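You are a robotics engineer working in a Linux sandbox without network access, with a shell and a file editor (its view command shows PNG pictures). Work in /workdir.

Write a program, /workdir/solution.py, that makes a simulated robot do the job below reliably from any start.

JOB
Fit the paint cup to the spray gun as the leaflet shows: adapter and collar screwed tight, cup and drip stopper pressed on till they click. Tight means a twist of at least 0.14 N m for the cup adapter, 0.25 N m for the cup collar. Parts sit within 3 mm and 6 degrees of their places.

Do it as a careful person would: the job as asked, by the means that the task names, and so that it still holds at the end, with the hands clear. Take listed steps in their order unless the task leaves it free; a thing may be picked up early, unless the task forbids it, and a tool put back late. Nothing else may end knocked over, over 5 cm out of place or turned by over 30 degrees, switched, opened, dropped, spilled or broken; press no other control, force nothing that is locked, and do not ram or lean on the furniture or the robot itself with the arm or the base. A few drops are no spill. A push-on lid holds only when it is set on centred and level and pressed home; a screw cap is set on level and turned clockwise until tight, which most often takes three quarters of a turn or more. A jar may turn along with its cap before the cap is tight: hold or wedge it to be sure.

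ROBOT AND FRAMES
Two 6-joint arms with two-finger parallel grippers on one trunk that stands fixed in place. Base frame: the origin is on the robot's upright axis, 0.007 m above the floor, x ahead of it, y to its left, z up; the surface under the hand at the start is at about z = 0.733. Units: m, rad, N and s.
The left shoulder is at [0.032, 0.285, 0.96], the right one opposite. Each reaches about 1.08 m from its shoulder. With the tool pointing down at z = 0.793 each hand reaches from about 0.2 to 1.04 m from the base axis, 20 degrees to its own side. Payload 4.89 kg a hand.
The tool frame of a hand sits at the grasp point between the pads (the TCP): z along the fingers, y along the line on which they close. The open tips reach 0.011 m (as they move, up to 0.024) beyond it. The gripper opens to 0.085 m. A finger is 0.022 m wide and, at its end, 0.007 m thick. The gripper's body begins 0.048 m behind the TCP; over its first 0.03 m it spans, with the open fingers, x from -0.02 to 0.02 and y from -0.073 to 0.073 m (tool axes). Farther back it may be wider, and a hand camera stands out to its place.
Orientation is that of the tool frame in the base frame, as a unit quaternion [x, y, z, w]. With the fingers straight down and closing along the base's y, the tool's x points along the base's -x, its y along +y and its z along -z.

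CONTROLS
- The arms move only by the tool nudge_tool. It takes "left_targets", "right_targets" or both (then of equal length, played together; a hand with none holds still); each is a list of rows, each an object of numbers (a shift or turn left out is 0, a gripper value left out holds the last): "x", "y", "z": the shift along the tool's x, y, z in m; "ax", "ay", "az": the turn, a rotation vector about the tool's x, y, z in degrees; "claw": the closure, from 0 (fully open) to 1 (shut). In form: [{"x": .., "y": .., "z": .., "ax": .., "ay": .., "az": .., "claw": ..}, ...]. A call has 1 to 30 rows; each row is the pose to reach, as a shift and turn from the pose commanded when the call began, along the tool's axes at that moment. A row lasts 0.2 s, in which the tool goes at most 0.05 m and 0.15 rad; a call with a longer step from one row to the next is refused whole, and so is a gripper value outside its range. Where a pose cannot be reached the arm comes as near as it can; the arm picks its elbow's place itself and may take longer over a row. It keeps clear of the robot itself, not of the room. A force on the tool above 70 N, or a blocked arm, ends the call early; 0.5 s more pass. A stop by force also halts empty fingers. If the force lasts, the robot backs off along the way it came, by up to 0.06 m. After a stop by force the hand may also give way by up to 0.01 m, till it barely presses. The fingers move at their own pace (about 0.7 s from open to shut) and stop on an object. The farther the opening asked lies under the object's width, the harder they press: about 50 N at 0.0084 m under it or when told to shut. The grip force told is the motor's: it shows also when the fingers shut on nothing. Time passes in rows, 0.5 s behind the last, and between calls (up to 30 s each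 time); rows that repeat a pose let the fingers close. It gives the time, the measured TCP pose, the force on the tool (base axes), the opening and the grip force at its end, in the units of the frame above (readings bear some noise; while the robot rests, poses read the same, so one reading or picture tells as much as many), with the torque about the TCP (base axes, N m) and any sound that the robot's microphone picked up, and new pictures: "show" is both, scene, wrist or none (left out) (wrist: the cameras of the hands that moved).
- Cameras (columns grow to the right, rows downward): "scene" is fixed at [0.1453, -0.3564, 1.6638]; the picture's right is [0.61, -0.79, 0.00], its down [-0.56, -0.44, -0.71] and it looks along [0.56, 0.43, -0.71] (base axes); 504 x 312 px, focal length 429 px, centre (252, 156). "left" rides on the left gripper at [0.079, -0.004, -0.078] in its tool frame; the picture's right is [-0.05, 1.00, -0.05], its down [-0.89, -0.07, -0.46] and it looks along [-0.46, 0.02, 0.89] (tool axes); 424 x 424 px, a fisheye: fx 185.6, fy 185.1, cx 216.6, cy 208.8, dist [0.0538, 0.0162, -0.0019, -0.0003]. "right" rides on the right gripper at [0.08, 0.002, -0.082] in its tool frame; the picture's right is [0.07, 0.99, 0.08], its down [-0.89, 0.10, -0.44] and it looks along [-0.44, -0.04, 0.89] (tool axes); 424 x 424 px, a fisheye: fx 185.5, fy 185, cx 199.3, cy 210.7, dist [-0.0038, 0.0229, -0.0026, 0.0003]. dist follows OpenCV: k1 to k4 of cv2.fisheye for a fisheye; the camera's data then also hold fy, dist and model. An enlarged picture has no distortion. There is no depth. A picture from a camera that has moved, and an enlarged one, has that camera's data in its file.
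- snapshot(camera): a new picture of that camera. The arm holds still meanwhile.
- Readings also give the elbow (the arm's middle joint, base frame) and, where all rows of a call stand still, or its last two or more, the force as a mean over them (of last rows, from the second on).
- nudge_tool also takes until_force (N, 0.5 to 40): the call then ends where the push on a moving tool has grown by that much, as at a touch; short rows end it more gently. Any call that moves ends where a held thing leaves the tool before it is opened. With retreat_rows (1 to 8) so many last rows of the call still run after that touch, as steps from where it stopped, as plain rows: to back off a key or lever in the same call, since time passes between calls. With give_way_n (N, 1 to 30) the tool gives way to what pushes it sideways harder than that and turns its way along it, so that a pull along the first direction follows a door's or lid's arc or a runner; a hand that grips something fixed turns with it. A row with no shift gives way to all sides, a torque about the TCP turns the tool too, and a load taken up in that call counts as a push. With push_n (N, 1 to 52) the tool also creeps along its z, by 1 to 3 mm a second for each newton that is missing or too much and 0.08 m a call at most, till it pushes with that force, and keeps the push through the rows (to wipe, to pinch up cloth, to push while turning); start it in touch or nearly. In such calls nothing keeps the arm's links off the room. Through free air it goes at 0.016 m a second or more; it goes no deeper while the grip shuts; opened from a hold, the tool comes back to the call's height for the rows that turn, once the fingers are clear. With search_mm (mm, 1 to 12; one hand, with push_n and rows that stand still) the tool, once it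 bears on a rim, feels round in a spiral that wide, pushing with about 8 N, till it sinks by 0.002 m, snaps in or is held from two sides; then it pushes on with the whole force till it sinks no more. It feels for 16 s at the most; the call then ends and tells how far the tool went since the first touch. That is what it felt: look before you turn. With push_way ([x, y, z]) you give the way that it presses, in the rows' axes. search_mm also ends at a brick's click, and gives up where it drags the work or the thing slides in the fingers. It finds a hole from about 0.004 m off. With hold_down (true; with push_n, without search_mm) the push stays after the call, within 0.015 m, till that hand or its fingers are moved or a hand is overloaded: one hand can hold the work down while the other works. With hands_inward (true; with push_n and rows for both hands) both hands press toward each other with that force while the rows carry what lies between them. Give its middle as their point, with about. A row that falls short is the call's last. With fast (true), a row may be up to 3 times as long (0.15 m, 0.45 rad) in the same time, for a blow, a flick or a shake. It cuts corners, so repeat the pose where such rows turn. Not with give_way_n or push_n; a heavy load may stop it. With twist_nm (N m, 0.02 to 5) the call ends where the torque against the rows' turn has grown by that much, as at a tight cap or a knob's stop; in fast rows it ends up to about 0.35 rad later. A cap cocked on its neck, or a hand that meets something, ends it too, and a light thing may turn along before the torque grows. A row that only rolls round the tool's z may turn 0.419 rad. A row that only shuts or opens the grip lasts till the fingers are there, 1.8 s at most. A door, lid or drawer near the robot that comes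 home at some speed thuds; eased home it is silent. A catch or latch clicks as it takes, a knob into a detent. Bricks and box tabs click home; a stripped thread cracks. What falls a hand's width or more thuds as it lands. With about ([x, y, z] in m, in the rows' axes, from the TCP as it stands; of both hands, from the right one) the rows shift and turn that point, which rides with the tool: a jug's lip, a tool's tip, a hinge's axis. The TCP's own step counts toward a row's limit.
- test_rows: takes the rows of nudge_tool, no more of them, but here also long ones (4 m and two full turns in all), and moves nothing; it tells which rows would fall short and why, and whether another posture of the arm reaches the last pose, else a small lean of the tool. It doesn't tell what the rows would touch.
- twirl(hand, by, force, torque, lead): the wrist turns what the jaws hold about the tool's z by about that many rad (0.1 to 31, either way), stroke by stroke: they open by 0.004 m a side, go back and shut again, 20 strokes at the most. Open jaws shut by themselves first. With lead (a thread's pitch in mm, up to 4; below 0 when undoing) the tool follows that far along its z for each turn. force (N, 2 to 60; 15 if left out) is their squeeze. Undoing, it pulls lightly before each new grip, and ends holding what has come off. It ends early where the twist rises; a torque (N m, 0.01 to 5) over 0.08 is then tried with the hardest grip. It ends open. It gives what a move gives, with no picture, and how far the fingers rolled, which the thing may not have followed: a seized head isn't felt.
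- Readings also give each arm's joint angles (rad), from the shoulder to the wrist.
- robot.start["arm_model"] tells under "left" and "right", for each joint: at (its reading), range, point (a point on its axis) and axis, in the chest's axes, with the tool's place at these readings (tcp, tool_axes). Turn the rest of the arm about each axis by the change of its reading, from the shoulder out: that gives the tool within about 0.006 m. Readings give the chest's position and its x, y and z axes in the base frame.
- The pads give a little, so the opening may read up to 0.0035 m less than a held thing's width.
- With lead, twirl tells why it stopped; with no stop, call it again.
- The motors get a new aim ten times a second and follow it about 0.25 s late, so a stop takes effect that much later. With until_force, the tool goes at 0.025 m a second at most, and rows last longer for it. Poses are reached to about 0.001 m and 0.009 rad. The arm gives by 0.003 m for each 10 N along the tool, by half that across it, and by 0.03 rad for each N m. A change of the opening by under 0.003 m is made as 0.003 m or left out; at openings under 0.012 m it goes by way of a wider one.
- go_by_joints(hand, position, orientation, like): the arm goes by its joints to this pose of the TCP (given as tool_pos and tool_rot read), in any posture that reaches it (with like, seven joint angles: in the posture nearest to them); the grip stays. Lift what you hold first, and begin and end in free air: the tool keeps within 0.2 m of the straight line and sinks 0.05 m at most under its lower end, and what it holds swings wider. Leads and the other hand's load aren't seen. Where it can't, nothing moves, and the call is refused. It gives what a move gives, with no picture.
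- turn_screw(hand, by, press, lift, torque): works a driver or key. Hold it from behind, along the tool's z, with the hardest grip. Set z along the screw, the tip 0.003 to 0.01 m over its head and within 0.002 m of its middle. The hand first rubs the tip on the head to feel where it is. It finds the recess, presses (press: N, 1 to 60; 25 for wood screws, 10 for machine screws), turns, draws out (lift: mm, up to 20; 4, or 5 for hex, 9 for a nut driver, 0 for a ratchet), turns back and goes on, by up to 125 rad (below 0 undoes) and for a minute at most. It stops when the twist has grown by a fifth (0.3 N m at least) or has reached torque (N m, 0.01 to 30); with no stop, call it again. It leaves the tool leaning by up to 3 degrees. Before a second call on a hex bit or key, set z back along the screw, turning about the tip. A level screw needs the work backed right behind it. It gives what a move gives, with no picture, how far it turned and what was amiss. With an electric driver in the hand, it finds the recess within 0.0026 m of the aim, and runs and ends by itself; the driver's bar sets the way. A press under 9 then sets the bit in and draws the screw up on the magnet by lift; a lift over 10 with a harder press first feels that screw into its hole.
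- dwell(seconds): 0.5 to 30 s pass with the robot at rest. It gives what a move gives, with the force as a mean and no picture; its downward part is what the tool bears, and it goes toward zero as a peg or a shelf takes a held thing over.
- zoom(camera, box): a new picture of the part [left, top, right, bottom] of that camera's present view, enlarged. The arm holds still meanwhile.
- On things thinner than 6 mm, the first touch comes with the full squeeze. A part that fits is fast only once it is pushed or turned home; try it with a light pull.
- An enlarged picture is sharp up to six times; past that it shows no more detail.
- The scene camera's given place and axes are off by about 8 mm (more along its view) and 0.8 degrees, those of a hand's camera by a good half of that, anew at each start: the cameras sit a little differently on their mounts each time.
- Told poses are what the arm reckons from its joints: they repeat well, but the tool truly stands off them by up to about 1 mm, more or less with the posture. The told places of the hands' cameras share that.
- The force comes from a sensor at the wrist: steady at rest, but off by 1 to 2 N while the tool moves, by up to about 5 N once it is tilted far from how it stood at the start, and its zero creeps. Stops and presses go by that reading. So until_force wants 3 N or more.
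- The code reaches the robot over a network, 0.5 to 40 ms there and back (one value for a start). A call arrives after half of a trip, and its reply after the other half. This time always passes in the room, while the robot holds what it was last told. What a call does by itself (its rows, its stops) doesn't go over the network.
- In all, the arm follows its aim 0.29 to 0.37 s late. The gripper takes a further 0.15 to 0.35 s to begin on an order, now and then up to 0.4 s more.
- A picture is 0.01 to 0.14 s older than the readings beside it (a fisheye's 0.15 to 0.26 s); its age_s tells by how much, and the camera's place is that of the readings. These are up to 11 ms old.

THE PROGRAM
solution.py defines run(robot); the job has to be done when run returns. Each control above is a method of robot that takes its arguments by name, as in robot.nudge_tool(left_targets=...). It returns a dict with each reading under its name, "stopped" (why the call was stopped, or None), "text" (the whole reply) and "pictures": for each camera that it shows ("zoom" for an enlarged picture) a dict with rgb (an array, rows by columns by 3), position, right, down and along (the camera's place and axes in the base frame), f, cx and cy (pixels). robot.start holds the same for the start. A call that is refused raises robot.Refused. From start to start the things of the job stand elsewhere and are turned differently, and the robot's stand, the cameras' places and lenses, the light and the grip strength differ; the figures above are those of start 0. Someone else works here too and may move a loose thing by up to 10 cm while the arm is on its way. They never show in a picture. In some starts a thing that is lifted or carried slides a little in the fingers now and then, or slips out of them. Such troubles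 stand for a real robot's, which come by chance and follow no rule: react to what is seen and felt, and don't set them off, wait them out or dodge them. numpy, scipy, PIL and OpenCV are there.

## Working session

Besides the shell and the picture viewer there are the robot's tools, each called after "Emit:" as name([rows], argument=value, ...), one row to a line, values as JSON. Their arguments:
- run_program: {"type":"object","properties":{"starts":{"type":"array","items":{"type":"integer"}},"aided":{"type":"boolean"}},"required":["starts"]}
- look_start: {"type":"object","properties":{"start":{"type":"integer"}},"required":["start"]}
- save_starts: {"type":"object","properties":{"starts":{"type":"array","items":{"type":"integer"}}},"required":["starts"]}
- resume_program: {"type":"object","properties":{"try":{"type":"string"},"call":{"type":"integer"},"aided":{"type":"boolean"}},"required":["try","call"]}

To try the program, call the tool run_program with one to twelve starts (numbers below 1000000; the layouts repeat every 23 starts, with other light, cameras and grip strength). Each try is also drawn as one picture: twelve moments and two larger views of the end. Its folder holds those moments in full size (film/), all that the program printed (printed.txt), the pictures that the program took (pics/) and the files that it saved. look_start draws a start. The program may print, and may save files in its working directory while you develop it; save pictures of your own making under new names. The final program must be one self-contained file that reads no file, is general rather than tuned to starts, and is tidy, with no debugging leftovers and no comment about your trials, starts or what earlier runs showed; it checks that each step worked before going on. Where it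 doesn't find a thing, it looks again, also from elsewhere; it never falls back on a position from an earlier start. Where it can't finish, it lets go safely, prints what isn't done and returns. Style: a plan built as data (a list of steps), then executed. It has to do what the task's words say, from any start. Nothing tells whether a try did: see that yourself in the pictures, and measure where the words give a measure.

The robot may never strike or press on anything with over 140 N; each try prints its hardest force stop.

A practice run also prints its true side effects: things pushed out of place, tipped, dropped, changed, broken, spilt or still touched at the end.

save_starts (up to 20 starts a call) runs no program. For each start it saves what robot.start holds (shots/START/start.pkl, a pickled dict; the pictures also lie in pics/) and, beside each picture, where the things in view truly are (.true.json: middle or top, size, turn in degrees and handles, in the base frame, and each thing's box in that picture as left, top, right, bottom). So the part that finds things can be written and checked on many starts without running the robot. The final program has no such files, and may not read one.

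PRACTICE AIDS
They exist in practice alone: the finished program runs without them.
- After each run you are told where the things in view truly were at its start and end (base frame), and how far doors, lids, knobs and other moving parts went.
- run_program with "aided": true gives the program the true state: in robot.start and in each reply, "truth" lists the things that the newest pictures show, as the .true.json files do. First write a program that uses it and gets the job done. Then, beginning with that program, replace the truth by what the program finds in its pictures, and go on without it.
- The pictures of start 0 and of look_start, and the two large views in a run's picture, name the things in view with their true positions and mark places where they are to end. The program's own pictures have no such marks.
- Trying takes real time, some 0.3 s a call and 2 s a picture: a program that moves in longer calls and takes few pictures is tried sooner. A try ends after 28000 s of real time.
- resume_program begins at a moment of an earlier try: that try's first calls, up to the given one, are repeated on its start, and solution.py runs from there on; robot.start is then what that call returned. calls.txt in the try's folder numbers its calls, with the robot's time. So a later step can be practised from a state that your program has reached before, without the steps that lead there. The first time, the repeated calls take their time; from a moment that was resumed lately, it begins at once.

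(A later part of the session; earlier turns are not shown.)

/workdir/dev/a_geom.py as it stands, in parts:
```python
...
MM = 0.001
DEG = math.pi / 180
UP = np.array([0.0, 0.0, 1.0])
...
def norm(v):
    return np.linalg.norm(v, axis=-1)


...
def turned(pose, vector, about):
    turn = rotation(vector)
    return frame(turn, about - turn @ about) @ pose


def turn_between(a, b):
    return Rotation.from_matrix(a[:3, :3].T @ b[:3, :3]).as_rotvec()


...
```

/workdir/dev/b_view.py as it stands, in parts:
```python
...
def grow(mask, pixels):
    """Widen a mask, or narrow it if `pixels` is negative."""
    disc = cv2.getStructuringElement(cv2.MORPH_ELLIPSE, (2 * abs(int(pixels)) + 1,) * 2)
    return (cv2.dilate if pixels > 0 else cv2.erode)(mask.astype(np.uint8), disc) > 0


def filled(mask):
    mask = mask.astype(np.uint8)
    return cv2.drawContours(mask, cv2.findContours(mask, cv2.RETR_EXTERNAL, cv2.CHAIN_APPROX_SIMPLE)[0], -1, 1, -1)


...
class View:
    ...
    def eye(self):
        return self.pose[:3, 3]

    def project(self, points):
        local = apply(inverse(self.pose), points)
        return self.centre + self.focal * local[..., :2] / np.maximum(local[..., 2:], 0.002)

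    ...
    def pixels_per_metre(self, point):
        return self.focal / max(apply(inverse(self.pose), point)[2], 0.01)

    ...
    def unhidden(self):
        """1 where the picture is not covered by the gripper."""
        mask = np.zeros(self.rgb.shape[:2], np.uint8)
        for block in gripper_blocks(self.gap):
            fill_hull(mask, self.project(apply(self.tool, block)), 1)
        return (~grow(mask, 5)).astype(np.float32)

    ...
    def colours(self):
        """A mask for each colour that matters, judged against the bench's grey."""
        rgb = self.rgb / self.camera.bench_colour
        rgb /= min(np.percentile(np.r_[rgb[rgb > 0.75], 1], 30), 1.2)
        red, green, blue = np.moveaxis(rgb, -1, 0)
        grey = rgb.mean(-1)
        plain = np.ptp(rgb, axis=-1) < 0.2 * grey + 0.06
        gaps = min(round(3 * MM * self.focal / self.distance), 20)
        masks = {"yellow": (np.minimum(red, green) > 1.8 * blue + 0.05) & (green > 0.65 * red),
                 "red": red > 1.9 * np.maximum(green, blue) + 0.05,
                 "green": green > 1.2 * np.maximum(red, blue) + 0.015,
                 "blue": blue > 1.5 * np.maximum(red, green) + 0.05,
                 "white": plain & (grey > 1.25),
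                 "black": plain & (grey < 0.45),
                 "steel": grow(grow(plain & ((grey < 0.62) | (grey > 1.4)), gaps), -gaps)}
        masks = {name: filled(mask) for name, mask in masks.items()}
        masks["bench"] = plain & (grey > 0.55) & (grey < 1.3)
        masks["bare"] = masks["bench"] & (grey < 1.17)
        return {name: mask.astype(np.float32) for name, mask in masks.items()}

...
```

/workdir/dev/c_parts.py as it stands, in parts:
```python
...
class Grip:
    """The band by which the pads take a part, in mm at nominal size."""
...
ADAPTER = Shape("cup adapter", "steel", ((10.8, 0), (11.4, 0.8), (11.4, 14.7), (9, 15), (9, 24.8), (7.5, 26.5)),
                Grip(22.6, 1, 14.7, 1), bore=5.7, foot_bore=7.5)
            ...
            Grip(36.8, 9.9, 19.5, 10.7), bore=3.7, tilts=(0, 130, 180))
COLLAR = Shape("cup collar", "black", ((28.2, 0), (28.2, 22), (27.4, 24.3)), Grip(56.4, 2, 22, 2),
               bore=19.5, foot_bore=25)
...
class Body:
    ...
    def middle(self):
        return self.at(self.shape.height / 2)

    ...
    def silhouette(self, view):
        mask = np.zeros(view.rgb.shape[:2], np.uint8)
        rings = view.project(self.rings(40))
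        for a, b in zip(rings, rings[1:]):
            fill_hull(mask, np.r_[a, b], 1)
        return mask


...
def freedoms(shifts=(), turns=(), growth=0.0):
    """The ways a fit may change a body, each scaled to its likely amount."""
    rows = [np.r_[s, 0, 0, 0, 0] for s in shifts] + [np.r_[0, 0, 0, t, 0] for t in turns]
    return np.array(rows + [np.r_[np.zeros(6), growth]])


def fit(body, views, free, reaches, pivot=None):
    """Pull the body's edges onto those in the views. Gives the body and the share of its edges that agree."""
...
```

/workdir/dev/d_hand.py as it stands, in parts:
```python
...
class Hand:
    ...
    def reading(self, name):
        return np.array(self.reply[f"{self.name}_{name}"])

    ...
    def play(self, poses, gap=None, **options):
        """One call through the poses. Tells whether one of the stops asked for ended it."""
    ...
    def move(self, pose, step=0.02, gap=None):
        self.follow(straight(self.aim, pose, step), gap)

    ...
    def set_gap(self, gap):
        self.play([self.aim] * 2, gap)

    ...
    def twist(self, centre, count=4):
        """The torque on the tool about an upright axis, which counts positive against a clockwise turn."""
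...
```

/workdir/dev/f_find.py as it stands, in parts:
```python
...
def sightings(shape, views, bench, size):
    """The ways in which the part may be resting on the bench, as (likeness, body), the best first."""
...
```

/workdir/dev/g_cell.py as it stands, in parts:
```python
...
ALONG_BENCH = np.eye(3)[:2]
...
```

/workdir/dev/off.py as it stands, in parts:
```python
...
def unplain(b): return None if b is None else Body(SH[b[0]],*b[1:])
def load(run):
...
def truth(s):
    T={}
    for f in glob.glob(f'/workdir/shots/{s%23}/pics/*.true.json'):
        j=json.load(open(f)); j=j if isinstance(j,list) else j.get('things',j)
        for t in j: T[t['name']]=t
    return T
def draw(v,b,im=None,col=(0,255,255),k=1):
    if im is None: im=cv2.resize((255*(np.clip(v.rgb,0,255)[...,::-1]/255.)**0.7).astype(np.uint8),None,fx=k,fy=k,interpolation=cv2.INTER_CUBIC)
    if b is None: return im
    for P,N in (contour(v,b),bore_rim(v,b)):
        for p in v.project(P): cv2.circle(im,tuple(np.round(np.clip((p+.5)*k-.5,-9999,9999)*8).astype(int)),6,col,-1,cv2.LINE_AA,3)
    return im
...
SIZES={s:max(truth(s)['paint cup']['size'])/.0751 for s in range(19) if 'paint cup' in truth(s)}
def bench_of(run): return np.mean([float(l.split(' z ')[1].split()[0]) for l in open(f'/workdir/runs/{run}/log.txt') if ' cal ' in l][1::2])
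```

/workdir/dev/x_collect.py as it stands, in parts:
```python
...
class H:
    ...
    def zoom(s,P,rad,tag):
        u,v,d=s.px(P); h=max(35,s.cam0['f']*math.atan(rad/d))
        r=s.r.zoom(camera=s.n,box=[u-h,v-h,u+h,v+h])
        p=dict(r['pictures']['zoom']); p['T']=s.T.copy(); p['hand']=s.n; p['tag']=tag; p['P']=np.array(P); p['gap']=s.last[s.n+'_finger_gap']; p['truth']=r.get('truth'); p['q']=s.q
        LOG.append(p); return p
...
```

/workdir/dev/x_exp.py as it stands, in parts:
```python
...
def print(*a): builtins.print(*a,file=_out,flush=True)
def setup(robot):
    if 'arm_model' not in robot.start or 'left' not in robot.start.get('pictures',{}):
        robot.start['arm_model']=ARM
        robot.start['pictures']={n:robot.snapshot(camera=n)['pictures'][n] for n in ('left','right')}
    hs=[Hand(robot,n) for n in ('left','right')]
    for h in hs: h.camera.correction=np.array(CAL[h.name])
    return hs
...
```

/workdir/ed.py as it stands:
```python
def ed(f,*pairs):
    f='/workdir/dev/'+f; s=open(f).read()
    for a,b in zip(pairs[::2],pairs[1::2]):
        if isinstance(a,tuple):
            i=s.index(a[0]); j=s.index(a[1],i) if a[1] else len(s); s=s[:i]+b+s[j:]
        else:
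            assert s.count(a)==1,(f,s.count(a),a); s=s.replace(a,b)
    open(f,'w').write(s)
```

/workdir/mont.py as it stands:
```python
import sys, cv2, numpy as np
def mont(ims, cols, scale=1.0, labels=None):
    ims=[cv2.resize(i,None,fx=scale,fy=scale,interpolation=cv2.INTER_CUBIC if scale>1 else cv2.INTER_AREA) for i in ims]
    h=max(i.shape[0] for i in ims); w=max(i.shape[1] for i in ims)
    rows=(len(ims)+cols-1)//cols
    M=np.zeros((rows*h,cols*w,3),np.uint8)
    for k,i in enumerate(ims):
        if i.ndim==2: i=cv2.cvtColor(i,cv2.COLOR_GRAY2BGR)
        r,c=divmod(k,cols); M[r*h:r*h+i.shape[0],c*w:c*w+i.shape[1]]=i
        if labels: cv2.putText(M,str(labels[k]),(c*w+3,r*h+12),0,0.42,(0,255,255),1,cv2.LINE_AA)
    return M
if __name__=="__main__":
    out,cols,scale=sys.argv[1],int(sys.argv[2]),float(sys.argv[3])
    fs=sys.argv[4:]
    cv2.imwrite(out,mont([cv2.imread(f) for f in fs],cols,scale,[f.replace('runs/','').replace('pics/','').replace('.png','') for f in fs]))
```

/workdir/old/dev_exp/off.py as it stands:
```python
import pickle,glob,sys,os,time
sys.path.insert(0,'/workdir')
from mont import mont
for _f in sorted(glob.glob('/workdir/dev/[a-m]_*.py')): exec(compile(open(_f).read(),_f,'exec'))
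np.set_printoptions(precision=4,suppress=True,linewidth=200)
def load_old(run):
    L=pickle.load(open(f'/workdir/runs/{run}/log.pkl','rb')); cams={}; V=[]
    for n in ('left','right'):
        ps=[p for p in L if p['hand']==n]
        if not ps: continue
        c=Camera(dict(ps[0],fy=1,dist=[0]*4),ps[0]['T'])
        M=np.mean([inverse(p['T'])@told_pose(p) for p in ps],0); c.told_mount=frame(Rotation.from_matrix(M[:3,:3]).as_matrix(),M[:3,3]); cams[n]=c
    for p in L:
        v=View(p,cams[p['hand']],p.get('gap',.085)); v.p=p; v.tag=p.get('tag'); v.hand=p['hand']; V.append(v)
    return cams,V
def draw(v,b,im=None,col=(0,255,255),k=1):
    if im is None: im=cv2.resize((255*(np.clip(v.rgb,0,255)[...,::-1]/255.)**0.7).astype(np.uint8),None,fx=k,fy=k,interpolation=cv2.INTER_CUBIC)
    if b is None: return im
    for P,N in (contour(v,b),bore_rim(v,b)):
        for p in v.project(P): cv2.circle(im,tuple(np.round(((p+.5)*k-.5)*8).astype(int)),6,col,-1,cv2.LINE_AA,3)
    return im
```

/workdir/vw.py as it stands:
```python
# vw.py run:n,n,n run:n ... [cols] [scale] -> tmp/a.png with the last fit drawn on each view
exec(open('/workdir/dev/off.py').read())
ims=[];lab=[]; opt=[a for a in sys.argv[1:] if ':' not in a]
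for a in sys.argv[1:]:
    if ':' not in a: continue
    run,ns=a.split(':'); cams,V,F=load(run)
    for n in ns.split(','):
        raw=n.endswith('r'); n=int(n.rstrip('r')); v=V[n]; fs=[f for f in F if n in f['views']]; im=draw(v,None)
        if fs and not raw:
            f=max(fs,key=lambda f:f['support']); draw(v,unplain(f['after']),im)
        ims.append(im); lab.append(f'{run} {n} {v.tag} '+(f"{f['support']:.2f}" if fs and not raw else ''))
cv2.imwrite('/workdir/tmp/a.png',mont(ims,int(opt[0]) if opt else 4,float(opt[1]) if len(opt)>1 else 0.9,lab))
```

```bash
cd /workdir && for s in 0 1 3 4 5 8 14; do echo -n "== $s"; grep "twist\|stroke True\|STEP screw" runs/027_start$s/log.txt | awk '/STEP/{printf "\n  %s:", $7} /twist/{printf " %.2f", $5; sd+=$6;n++} /stroke/{printf " [T %d %.2f]", $6,$7} END{print "  sd",sd/n}'; done; grep -A22 "STEP screw the adapter" runs/027_start3/log.txt | grep stroke | tail -5 | cut -c1-100
```

```text
== 0
  adapter: [T 1310 -0.17] -0.01 0.20 0.19 0.21 -0.01
  collar: [T 1177 -0.18] -0.05 0.25 0.40 -0.04  sd 0.0351681
== 1
  adapter: [T 1289 -0.09] 0.05 0.19 0.19 0.19 0.19 0.15 0.06 0.10 0.19 0.24 0.21 0.22 0.30 0.05
  collar: [T 960 -0.27] -0.01 0.20 0.22 0.27 0.30 0.35 0.02  sd 0.0305044
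== 3
  adapter: [T 1285 -0.06] 0.04 0.17 0.10 0.02 0.13 0.18 0.18 0.19 0.19 0.21 0.23 0.23 0.42 0.03
  collar: [T 1146 -0.27] 0.05 0.27 0.30 0.42 0.04  sd 0.0268315
== 4
  adapter: [T 900 -0.17] -0.02 0.07 0.00 0.02 0.09 0.14 0.13 0.14 0.13 0.17 0.15 0.23 -0.03
  collar: [T 1012 -0.33] -0.02 0.23 0.38 0.01  sd 0.0185329
== 5
  adapter:
  adapter:
  adapter: [T 1261 -0.19] -0.02 -0.06 0.09 0.11 0.13 0.17 0.16 0.17 0.19 0.24 -0.01
  collar: [T 1166 -0.16] -0.02 0.42 -0.02  sd 0.0161252
== 8
  adapter: [T 1326 -0.23] -0.01 0.19 0.18 0.17 0.18 0.21 0.18 0.13 0.10 0.04 0.04 0.18 0.25 -0.00
  collar: [T 1066 -0.16] -0.01 0.09 0.22 0.23 0.38 -0.01  sd 0.0233707
== 14
  adapter: [T 1247 -0.04] -0.00 0.20 0.24 0.00  sd 0.00654755
 310.1 c167 v53   stroke False 958.8 0.05 [7.2 2.2 1. ] -1.158
 321.3 c172 v53   stroke False 1055 0.02 [6.  2.2 1.4] -1.058
 331.9 c177 v53   stroke False 1151 0.07 [6.8 0.8 0.6] -0.8578
 342.6 c182 v53   stroke False 1246 0.09 [7.3 0.3 1.5] -1.358
 351.5 c187 v53   stroke True 1285 -0.06 [ 0.8  0.7 -0.5] -1.358
```

```bash
cd /workdir && grep -H "screwing\|stroke True\|tighten" runs/027_start{14,4,1}/log.txt | cut -c6-140; cat dev/x_exp.py | head -30; cat mkexp.sh
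```

```text
027_start14/log.txt: 177.1 c108 v53 screwing 2.481 left (h 336 lean -15 roll 0) 18 False
027_start14/log.txt: 325.0 c174 v53   stroke True 1247 -0.04 [ 1.8 -0.5  0. ] -0.1421
027_start14/log.txt: 342.7 c192 v53   tighten 0.2418 5 zero after 0.004894
027_start4/log.txt: 170.1 c109 v53 screwing 2.603 right (h 306 lean -15 roll 0) 17 False
027_start4/log.txt: 277.4 c159 v53   stroke True 900.2 -0.17 [ 0.1 -0.8 -0.1] -0.1685
027_start4/log.txt: 338.7 c222 v53   tighten 0.2502 27.5 zero after -0.009953
027_start4/log.txt: 730.5 c375 v91 screwing 1.79 right (h 270 lean 0 roll 0) 30 (h 123 lean -85 roll 0)
027_start4/log.txt: 826.6 c409 v91   stroke True 1012 -0.33 [0.  0.4 0.3] -0.8577
027_start4/log.txt: 847.0 c427 v91   tighten 0.3952 5 zero after 0.03012
027_start1/log.txt: 183.7 c111 v53 screwing 2.619 right (h 306 lean -15 roll 0) 17 False
027_start1/log.txt: 338.6 c181 v53   stroke True 1289 -0.09 [1.2 1.5 0. ] -1.046
027_start1/log.txt: 407.4 c249 v53   tighten 0.2575 30 zero after -6.749e-05
027_start1/log.txt: 659.4 c363 v82 screwing 1.807 right (h 270 lean 0 roll 0) 30 (h 124 lean -85 roll -0)
027_start1/log.txt: 767.4 c399 v82   stroke True 960 -0.27 [ 2.7 -0.1 -0.1] -0.4
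027_start1/log.txt: 802.0 c432 v82   tighten 0.365 12.5 zero after 0.02514

import pickle, builtins
np.set_printoptions(precision=4,suppress=True,linewidth=200)
LOG=[]; _out=open('log.txt','w')
def print(*a): builtins.print(*a,file=_out,flush=True)
def setup(robot):
    if 'arm_model' not in robot.start or 'left' not in robot.start.get('pictures',{}):
        robot.start['arm_model']=ARM
        robot.start['pictures']={n:robot.snapshot(camera=n)['pictures'][n] for n in ('left','right')}
    hs=[Hand(robot,n) for n in ('left','right')]
    for h in hs: h.camera.correction=np.array(CAL[h.name])
    return hs
def shot(h,P,rad,tag=''):
    p=dict(h.robot.zoom(camera=h.name,box=h.camera.box(apply(inverse(h.pose),P),rad))['pictures']['zoom'])
    p.update(T=h.pose,hand=h.name,tag=tag,P=np.array(P),gap=h.gap); LOG.append(p); pickle.dump(LOG,open('log.pkl','wb'))
    return View(p,h.camera,h.gap)
def jgo(h,T,gap=None):
    q=h.arm.joints(T); assert q is not None,T
    h.follow(h.sweep(h.joints,q),gap)
def rep(h,msg='',ref=None):
    r=h.reply
    extra=[l for l in r['text'].split('\n') if not l.startswith(('time','left_','right_','chest','left joints','right joints'))]
    print(msg,'t',r['time'],((h.pose[:3,3]-(0 if ref is None else ref))*1000).round(1),'F',h.reading('ft_force'),'M',h.reading('torque'),'gap',h.gap,h.reading('grasp_force'),[e[:90] for e in extra] or '')
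def grasp(foot,axes,h,width,depth,x=0):
    return frame(axes,np.array(foot)+UP*h*MM-axes@[x*MM,0,tip_reach(width*MM)-depth*MM])
def way(h): return [float(v) for v in h.pose[:3,:3].T@-UP]
Z=0.733; IN=np.array([0.8524,0.0368,0.8640])
CAL={'left': [[0.9999652345034865, -0.003555737218455264, 0.007542315110108208, 0.00463317456957218], [0.003582697166223596, 0.9999872310177812, -0.0035639980928112956, 0.0014237269622509494], [-0.007529546161755567, 0.003590896019619777, 0.9999652050948443, 0.006380114668932351], [0.0, 0.0, 0.0, 1.0]], 'right': [[0.9999936747473669, 6.383820542947631e-05, 0.0035561763090100383, 0.00233166638728225], [-6.736628249048141e-05, 0.9999995057111528, 0.0009919875169924859, 0.004190285080510006], [-0.003556111224528857, -0.0009922208087986507, 0.9999931847621889, 0.012817821377329432], [0.0, 0.0, 0.0, 1.0]]}
ARM={'left': {'at': [0.20316, 0.04067, 0.0, 1.66295, 1.70327, 1.57027, 0.20316], 'range': [[-2.96706, 2.96706], [-1.65806, 1.95477], [0.0, 0.0], [0.03491, 2.86234], [-1.15192, 4.76475], [-2.96706, 2.96706], [-3.05433, 3.05433]], 'point': [[0.06, 0.42, 0.0], [0.0322, 0.2848, 0.0], [0.0322, 0.2848, 0.0], [0.0755, 0.4097, 0.4246], [0.4561, 0.3313, 0.3727], [0.4305, 0.2069, 0.3727], [0.5284, 0.1867, 0.2727]], 'axis': [[0.0, 0.0, -1.0], [0.2017, 0.9794, 0.0], [0.0, 0.0, 0.0], [0.2017, 0.9794, 0.0], [-0.2017, -0.9794, 0.0], [0.9794, -0.2017, -0.0003], [0.0004, 0.0004, 1.0]], 'slides': [False, False, False, False, False, False, False], 'tcp': [0.5283, 0.1866, 0.1307], 'tool_axes': [[-1.0, -0.0001, 0.0004], [-0.0001, 1.0, -0.0004], [-0.0004, -0.0004, -1.0]]}, 'right': {'at': [-0.05166, 0.24312, 0.0, 1.42419, 1.66661, 1.57219, -0.05079], 'range': [[-2.96706, 2.96706], [-1.65806, 1.95477], [0.0, 0.0], [0.03491, 2.86234], [-1.15192, 4.76475], [-2.96706, 2.96706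], [-3.05433, 3.05433]], 'point': [[0.06, -0.42, 0.0], [0.0671, -0.2822, 0.0], [0.0671, -0.2822, 0.0], [0.1625, -0.4183, 0.4125], [0.5522, -0.4384, 0.3747], [0.5587, -0.3116, 0.3747], [0.6585, -0.3169, 0.2747]], 'axis': [[0.0, 0.0, 1.0], [0.0516, 0.9987, 0.0], [0.0, 0.0, 0.0], [0.0516, 0.9987, 0.0], [-0.0516, -0.9987, 0.0], [-0.9987, 0.0516, 0.0007], [-0.0007, -0.0013, -1.0]], 'slides': [False, False, False, False, False, False, False], 'tcp': [0.6584, -0.3171, 0.1326], 'tool_axes': [[-1.0, 0.0009, 0.0007], [0.0009, 1.0, -0.0013], [-0.0007, -0.0013, -1.0]]}}
def tr(h,name,show=True):
cat dev/[a-d]_*.py dev/x_exp.py - > solution.py
```

```bash
cd /workdir && sed -n 30,49p dev/x_exp.py | cut -c1-200; cat > tmp/e_strip.py <<'E'
def note(*a): pass
def note_reply(h): pass
def run(robot):
    hs=setup(robot); h=hs[1]
    NAME='@NAME@'; W=@W@*MM
    def true():
        r=robot.zoom(camera=h.name,box=[100,150,330,380]); t=[t for t in r['truth'] if t['name']==NAME][0]; return np.array(t['centre']),t['yaw']
    c,y0=true(); home=h.pose; h.aim=home
    for L in @LS@:
        z=h.twist(c,3); h.set_gap(W-0.01); t0=h.twist(c,2)-z; y1=true()[1]; g=h.gap
        st=h.play([turned(home,-a*DEG*UP,c) for a in np.arange(1,31)*2.0],twist_nm=L)
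        txt=[l[:100] for l in h.reply['text'].split('\n') if 'heard' in l or 'stopped' in l]
        a=norm(turn_between(home,h.pose))/DEG; t1=h.reading('torque')[2]-z; t=h.twist(c,2)-z; c2,y2=true()
        print(L,'closed',round(t0,2),'part',(y0-y1+180)%360-180,'| hand',round(a,1),'part',(y1-y2+180)%360-180,'rest',round(t1,2),round(t,2),'z',c2[2],'gap',g,h.gap,h.reading('grasp_force'),txt); y0=y2
        h.set_gap(W+0.012); h.move(home)
E
sed 's/@NAME@/cup adapter/; s/@W@/22.8/; s/@LS@/(0.13,0.13,0.2,0.2,0.26,0.26,0.35,0.45,0.55,0.7,0.9,1.2,1.5,2)/' tmp/e_strip.py | sh mkexp.sh
```

```text
def tr(h,name,show=True):
    for cam in ('right','left','scene'):
        r=h.robot.snapshot(camera=cam)
        for t in r['truth']:
            if name in t['name']:
                if show: print('   ',t)
                return t
def yaws(h):
    T={}
    for cam in ('left','scene'):
        T.update({t['name']:t for t in h.robot.snapshot(camera=cam)['truth']})
    return [(T[n]['yaw'],T[n]['tilt']) if n in T else None for n in ('cup collar','paint cup','cup adapter')]
def rows(h,poses,gap=None):
    out=[]
    for p in poses:
        s=inverse(h.aim)@p; out.append(dict(zip(("x","y","z","ax","ay","az"),map(float,(*s[:3,3],*np.degrees(turn_between(np.eye(4),s)))))))
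    return out
def mz(R,n=4):
    rs=[R.robot.dwell(seconds=.5) for _ in range(n)]
    return np.mean([[r['right_torque'][2],r['left_torque'][2]] for r in rs],0).round(3), np.std([r['right_torque'][2] for r in rs]).round(3)
```

Emit:
resume_program(try="027_start4", call=161, aided=true)

```text
start 4: the program ran to its end; ended at 512 s after 185 calls; force stops 0; side effects: the hand isn't clear of cup strainer; picture: runs/028_start4/film.png
truly, at the start (base frame, m): inlet strainer middle [0.889, -0.17, 0.747], turned -169.0 degrees; cup sieve middle [0.71, -0.4, 0.744], turned 136.0 degrees; cup lid middle [0.625, -0.271, 0.747], turned 44.0 degrees; cup adapter middle [0.738, -0.007, 0.746], turned -135.0 degrees; paint cup middle [0.927, -0.11, 0.756], turned 14.0 degrees; cup collar middle [0.682, -0.517, 0.745], turned 84.0 degrees; drip stopper middle [0.782, -0.405, 0.74], turned -81.0 degrees; cup holder middle [0.848, -0.033, 0.74], turned -122.0 degrees
truly, at the end (base frame, m): inlet strainer middle [0.804, -0.243, 0.866], turned -169.0 degrees; cup sieve middle [0.71, -0.4, 0.744], turned 136.0 degrees; cup lid middle [0.625, -0.271, 0.747], turned 44.0 degrees; cup adapter middle [0.804, -0.243, 0.863], turned 86.0 degrees; paint cup middle [0.927, -0.11, 0.756], turned 14.0 degrees; cup collar middle [0.682, -0.517, 0.745], turned 84.0 degrees; drip stopper middle [0.782, -0.405, 0.74], turned -81.0 degrees; cup holder middle [0.848, -0.033, 0.74], turned -122.0 degrees; leaflet middle [1.086, -0.308, 0.861], turned -94.0 degrees
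```

```bash
cd /workdir && cut -c1-170 runs/028_start4/log.txt
```

```text
0.13 closed -0.01 part 0.0 | hand 1.3 part 0.0 rest -0.12 -0.1 z 0.863 gap 0.0223 0.0223 34.1 ['stopped in row 3 (right hand): the torque grew by the amount asked; the co
0.13 closed -0.0 part 0.0 | hand 6.2 part 1.0 rest -0.11 -0.12 z 0.863 gap 0.0223 0.022 34.6 ['stopped in row 5 (right hand): the torque grew by the amount asked; the com
0.2 closed -0.02 part 0.0 | hand 14.1 part 7.0 rest -0.02 -0.03 z 0.863 gap 0.0223 0.022 34.6 ['stopped in row 8 (right hand): the torque grew by the amount asked; the co
0.2 closed 0.03 part -1.0 | hand 3.0 part 4.0 rest -0.25 -0.22 z 0.863 gap 0.0229 0.0229 36.2 ['stopped in row 3 (right hand): the torque grew by the amount asked; the co
0.26 closed -0.0 part 0.0 | hand 26.9 part 7.0 rest -0.15 -0.13 z 0.863 gap 0.0229 0.022 33.7 ['stopped in row 15 (right hand): the torque grew by the amount asked; the c
0.26 closed 0.03 part 0.0 | hand 0.4 part 0.0 rest -0.14 -0.12 z 0.863 gap 0.0223 0.0223 34.7 ['stopped in row 3 (right hand): the torque grew by the amount asked; the co
0.35 closed 0.02 part 0.0 | hand 0.4 part 0.0 rest -0.08 0.02 z 0.863 gap 0.0223 0.0223 34.9 ['stopped in row 3 (right hand): the torque grew by the amount asked; the com
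0.45 closed 0.02 part 0.0 | hand 59.2 part 0.0 rest 0.4 0.38 z 0.863 gap 0.0223 0.0223 34.8 []
0.55 closed 0.0 part 0.0 | hand 59.1 part 0.0 rest 0.4 0.3 z 0.863 gap 0.0223 0.0223 34.4 []
0.7 closed 0.02 part 0.0 | hand 59.0 part 0.0 rest 0.41 0.4 z 0.863 gap 0.0223 0.0223 34.8 []
0.9 closed 0.02 part 0.0 | hand 58.9 part 0.0 rest 0.41 0.32 z 0.863 gap 0.0223 0.0223 34.4 []
1.2 closed 0.02 part 0.0 | hand 59.1 part 0.0 rest 0.41 0.33 z 0.863 gap 0.0223 0.0223 34.8 []
1.5 closed 0.03 part 0.0 | hand 59.3 part 0.0 rest 0.39 0.34 z 0.863 gap 0.0223 0.0223 35.1 []
2 closed 0.03 part 0.0 | hand 59.3 part 0.0 rest 0.38 0.27 z 0.863 gap 0.0223 0.0223 34.6 []
```

```bash
cd /workdir && grep "stroke True\|screwing" runs/027_start3/log.txt | cut -c1-90; sed 's/@NAME@/cup collar/; s/@W@/57.1/; s/@LS@/(0.25,0.35,0.45,0.55,0.7,0.9,1.2,1.5,2,3)/; s/\*2.0\]/*1.0]/' tmp/e_strip.py | sh mkexp.sh
```

```text
 185.0 c113 v53 screwing 2.68 right (h 306 lean -15 roll 0) 17 False
 351.5 c187 v53   stroke True 1285 -0.06 [ 0.8  0.7 -0.5] -1.358
 579.0 c348 v79 screwing 1.873 right (h 276 lean 0 roll 0) 30 (h 143 lean -85 roll 0)
 699.4 c391 v79   stroke True 1146 -0.27 [0.2 0.6 0.3] -1.288
```

Emit:
resume_program(try="027_start3", call=393, aided=true)

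```text
start 3: the program ran to its end; ended at 862 s after 133 calls; force stops 0; side effects: cup body is still touched; picture: runs/029_start3/film.png
truly, at the start (base frame, m): inlet strainer middle [0.76, -0.012, 0.746], turned -47.0 degrees; cup sieve middle [0.957, -0.081, 0.742], turned 45.0 degrees; cup lid middle [0.717, -0.337, 0.746], turned 28.0 degrees; cup adapter middle [0.982, 0.062, 0.744], turned -59.0 degrees; paint cup middle [0.685, -0.098, 0.755], turned -36.0 degrees; cup collar middle [0.888, -0.369, 0.743], turned 30.0 degrees; drip stopper middle [0.78, 0.047, 0.738], turned 93.0 degrees
truly, at the end (base frame, m): inlet strainer middle [0.868, -0.182, 0.867], turned 40.0 degrees; cup sieve middle [0.868, -0.183, 0.941], turned 6.0 degrees; cup lid middle [0.868, -0.182, 0.96], turned 1.0 degrees; cup adapter middle [0.869, -0.183, 0.865], turned 115.0 degrees; paint cup middle [0.869, -0.183, 0.905], turned 155.0 degrees; cup collar middle [0.869, -0.183, 0.945], turned -54.0 degrees; drip stopper middle [0.78, 0.047, 0.738], turned 93.0 degrees; cup holder middle [0.883, 0.022, 0.739], turned -89.0 degrees; leaflet middle [1.146, -0.248, 0.862], turned -82.0 degrees
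```

```bash
cd /workdir && cut -c1-150 runs/029_start3/log.txt
```

```text
0.25 closed -0.03 part 0.0 | hand 0.8 part 1.0 rest -0.12 -0.11 z 0.945 gap 0.0556 0.0556 40.4 ['stopped in row 3 (right hand): the torque grew by the
0.35 closed -0.03 part 0.0 | hand 0.8 part 1.0 rest -0.2 -0.17 z 0.945 gap 0.0556 0.0556 45.1 ['stopped in row 3 (right hand): the torque grew by the 
0.45 closed 0.0 part 0.0 | hand 4.7 part 3.0 rest -0.24 -0.19 z 0.945 gap 0.056 0.0556 44.6 ['stopped in row 7 (right hand): the torque grew by the am
0.55 closed -0.02 part 0.0 | hand 2.0 part 2.0 rest -0.03 -0.05 z 0.945 gap 0.0563 0.0563 45.6 ['stopped in row 4 (right hand): the torque grew by the
0.7 closed -0.0 part 0.0 | hand 12.1 part 5.0 rest -0.15 -0.2 z 0.945 gap 0.0563 0.0556 44.2 ['stopped in row 15 (right hand): the torque grew by the 
0.9 closed -0.01 part 0.0 | hand 4.4 part 4.0 rest -0.08 -0.13 z 0.945 gap 0.0563 0.0563 46.1 ['stopped in row 7 (right hand): the torque grew by the 
1.2 closed -0.0 part 0.0 | hand 6.1 part 7.0 rest -0.12 -0.05 z 0.945 gap 0.056 0.056 46.1 ['stopped in row 10 (right hand): the torque grew by the am
1.5 closed -0.05 part 0.0 | hand 11.7 part 7.0 rest -0.35 -0.32 z 0.945 gap 0.0556 0.0556 41.2 ['stopped in row 16 (right hand): the torque grew by th
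2 closed 0.01 part 0.0 | hand 28.2 part 7.0 rest 0.88 0.69 z 0.945 gap 0.0563 0.0563 45.7 []
3 closed 0.05 part -1.0 | hand 28.4 part 12.0 rest 0.83 0.7 z 0.945 gap 0.056 0.0553 43.4 []
```

```bash
cd /workdir && cat > vz.py <<'E'
# like vw.py, but cropped round the fitted body
exec(open('/workdir/dev/off.py').read())
ims=[];lab=[]; opt=[a for a in sys.argv[1:] if ':' not in a]; S=int(opt[1]) if len(opt)>1 else 360
for a in sys.argv[1:]:
    if ':' not in a: continue
    run,ns=a.split(':'); cams,V,F=load(run)
    for n in ns.split(','):
        raw=n.endswith('r'); n=int(n.rstrip('r')); v=V[n]; f=max([f for f in F if n in f['views']],key=lambda f:f['support']); b=unplain(f['after'])
        b,s=fit(b,[V[i] for i in f['views']],freedoms(MM*np.eye(3),.02*ALONG_BENCH,.01),np.array([1.5,1,.6])*MM,b.middle)
        x,y,w,h=cv2.boundingRect(b.silhouette(v)); r=max(w,h)*.62; k=S/2/r
        im=draw(v,None if raw else b,k=k)
        ims.append(cv2.getRectSubPix(im,(S,S),((x+w/2)*k,(y+h/2)*k))); lab.append(f'{run} {n} {v.tag} {s:.2f}')
cv2.imwrite('/workdir/tmp/a.png',mont(ims,int(opt[0]) if opt else 4,1,lab))
E
python vz.py 027_start3:49,52,53,54,58,59,78,79
```

```text
(no output)
```

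View /workdir/tmp/a.png

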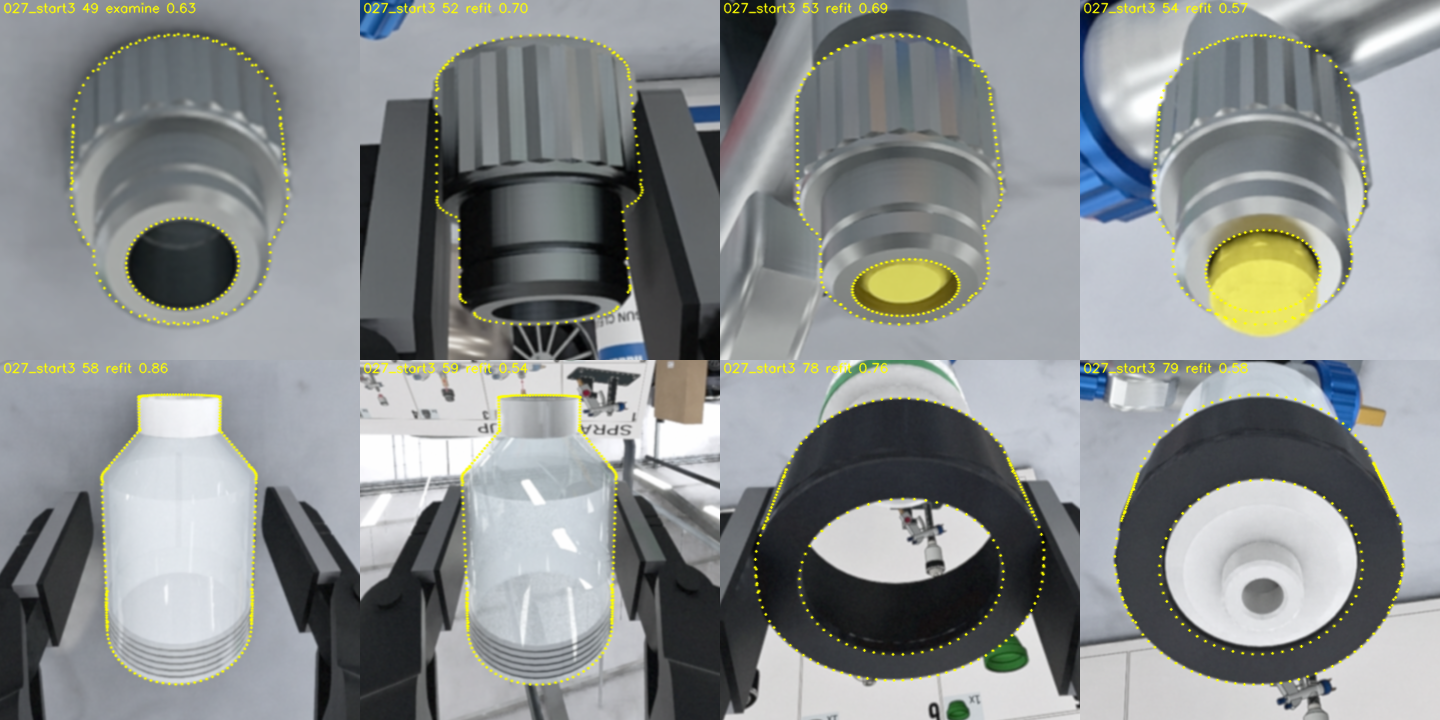

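```bash
cd /workdir && python - <<'E'
from ed import ed
ed('c_parts.py','((28.2, 0), (28.2, 22), (27.4, 24.3)), Grip(56.4, 2, 22, 2)','((27.4, 0), (28.2, 2.6), (28.2, 24.3)), Grip(56.4, 3, 24, 2)')
E
cat > tmp/st.py <<'E'
exec(open('dev/off.py').read())
def steel(v):
    rgb=v.rgb/v.camera.bench_colour; rgb/=min(np.percentile(np.r_[rgb[rgb>0.75],1],30),1.2); grey=rgb.mean(-1); plain=np.ptp(rgb,axis=-1)<0.2*grey+0.06
    mm=MM*v.focal/v.distance
    g=np.log(grey+0.1); fine=abs(cv2.GaussianBlur(g,(0,0),0.3*mm)-cv2.GaussianBlur(g,(0,0),1.5*mm))
    e=cv2.GaussianBlur(np.minimum(fine,0.08),(0,0),1.5*mm)
    return e,plain
ims=[];lab=[]
for run,P,ns in (('027_start10',[0.871,-0.183,0.75],(88,90,96,160)),('027_start3',[0.982,0.062,0.744],None),('027_start12',[0.805,-0.289,0.755],None),('027_start1',[0.664,-0.359,0.757],None),('027_start14',[0.71,0.639,0.761],None),('027_start8',[0.936,-0.026,0.752],None)):
    cams,V,F=load(run); P=np.array(P)
    def vis(v):
        p=v.project(P); return p.min()>30 and p.max()<len(v.rgb)-30 and v.unhidden[int(p[1]),int(p[0])]
    ns=ns or [v.number for v in V if v.tag=='survey' and vis(v)][:2]+[v.number for v in V if v.tag=='examine' and norm(v.point-P)<.02][:2]
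    for n in (list(ns)*2)[:4]:
        v=V[n]; p=v.project(P); r=int(0.04*v.pixels_per_metre(P)); e,plain=steel(v)
        m=(np.dstack([np.clip(e/.06,0,1),filled(plain&(e>0.03))*.6,v.colours['steel']*.6])*255).astype(np.uint8)
        for im in (draw(v,None),m): ims.append(cv2.resize(cv2.getRectSubPix(im,(2*r,2*r),tuple(p)),(130,130),interpolation=cv2.INTER_AREA)); lab.append(f'{n} {r}')
cv2.imwrite('tmp/a.png',mont(ims,8,1,lab))
E
python tmp/st.py
```

```text
(no output)
```

View /workdir/tmp/a.png

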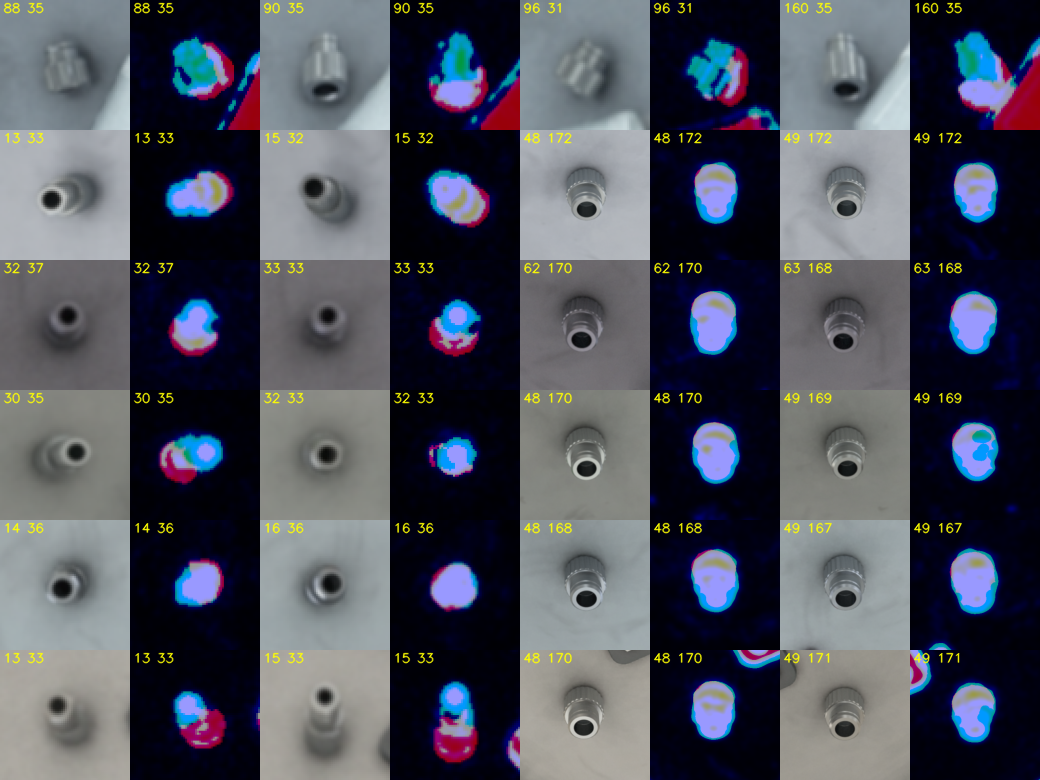

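```bash
cd /workdir && python - <<'E'
from ed import ed
ed('b_view.py','''        gaps = min(round(3 * MM * self.focal / self.distance), 20)
''','''        scale, log = min(MM * self.focal / self.distance, 6), np.log(grey + 0.1)
        detail = abs(cv2.GaussianBlur(log, (0, 0), 0.3 * scale) - cv2.GaussianBlur(log, (0, 0), 1.5 * scale))
        glinting = cv2.GaussianBlur(np.minimum(detail, 0.08), (0, 0), 1.5 * scale) > 0.028
''','''"steel": grow(grow(plain & ((grey < 0.62) | (grey > 1.4)), gaps), -gaps)}''','''"steel": plain & (glinting | (grey < 0.6))}''',
'''        masks["bench"] =''','''        masks["steel"] = grow(grow(masks["steel"] & plain, -1 - 4 * scale), 1 + 3 * scale)
        masks["bench"] =''')
E
cat > tmp/rank.py <<'E'
exec(open('dev/off.py').read())
def rank(tag,views,z,size,P):
    found=[]
    for sc,b in sightings(ADAPTER,views,z,size):
        if sc>.25 and all(norm(b.middle-o.middle)>.03 for _,o in found): found.append((sc,b))
    print(tag,len(found),' '.join(('*' if norm(b.middle-P)<.02 else '')+f'{sc:.2f}({b.middle[0]:.2f},{b.middle[1]-mid:.2f})' for i,(sc,b) in enumerate(found) if i<4 or norm(b.middle-P)<.02))
for d in sorted(glob.glob(f'runs/{sys.argv[1]}_start*')):
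    s=int(d.split('start')[1]); cams,V,F=load(d[5:]); z=bench_of(d[5:]); S=[v for v in V if v.tag=='survey']; mid=S[0].point[1]-.03
    rank(d[9:],S[:12],z,SIZES[s],np.array(truth(s)['cup adapter']['centre']))
    if d.endswith('027_start10'):
        for k in (28,44,60,76): rank('lying',S[k:k+16],z,SIZES[s],np.array([0.871,-0.183,0.75]))
E
(python tmp/rank.py 027 > tmp/o1 & python tmp/rank.py 024 > tmp/o2; wait; cat tmp/o1; grep "t6 \|t9 \|t16 " tmp/o2)
```

```text
start0 15 *0.85(0.80,-0.09) 0.50(0.82,0.14) 0.43(1.14,-0.19) 0.40(0.83,0.00)
start1 13 *0.77(0.66,-0.25) 0.57(1.11,0.53) 0.51(1.00,-0.55) 0.42(0.80,-0.07)
start10 16 *0.76(0.97,0.00) 0.54(1.12,-0.56) 0.42(1.07,-0.50) 0.35(0.87,-0.04)
lying 23 *0.69(0.87,0.04) 0.58(0.76,0.61) 0.57(1.12,-0.56) 0.51(0.76,0.66)
lying 22 *0.74(0.87,0.04) 0.55(1.11,-0.56) 0.51(0.78,0.63) 0.46(1.07,-0.51)
lying 19 *0.71(0.87,0.03) 0.56(1.12,-0.57) 0.49(1.08,-0.53) 0.43(0.84,-0.19)
lying 23 *0.64(0.87,0.04) 0.56(0.76,0.71) 0.55(1.12,-0.56) 0.48(1.08,-0.53)
start12 11 *0.79(0.80,-0.29) 0.68(1.05,0.65) 0.53(0.71,0.65) 0.46(1.22,-0.41)
start14 17 *0.88(0.71,0.34) 0.53(1.20,-0.28) 0.50(1.15,-0.23) 0.42(0.94,0.29)
start2 10 *0.86(0.91,0.12) 0.33(0.86,0.05) 0.31(0.92,0.07) 0.30(0.89,-0.09)
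start3 23 *0.85(0.98,0.21) 0.57(1.22,-0.26) 0.50(1.03,0.64) 0.49(1.12,-0.01)
start4 14 *0.82(0.74,0.21) 0.58(1.12,0.62) 0.57(1.01,-0.68) 0.47(1.04,-0.57)
start5 10 *0.75(0.93,0.15) 0.40(0.84,0.02) 0.38(1.14,-0.38) 0.37(1.09,-0.44)
start8 15 *0.82(0.94,-0.06) 0.68(0.91,0.58) 0.59(1.07,0.56) 0.58(0.86,0.58)
start16 16 *0.83(0.73,0.13) 0.51(0.82,-0.02) 0.44(0.54,-0.33) 0.40(0.44,0.06)
start6 14 *0.81(0.68,0.38) 0.38(0.83,0.02) 0.37(0.81,0.16) 0.34(1.14,0.26)
start9 12 *0.78(0.71,0.07) 0.43(0.80,-0.01) 0.37(0.81,-0.14) 0.36(1.12,0.23)
```

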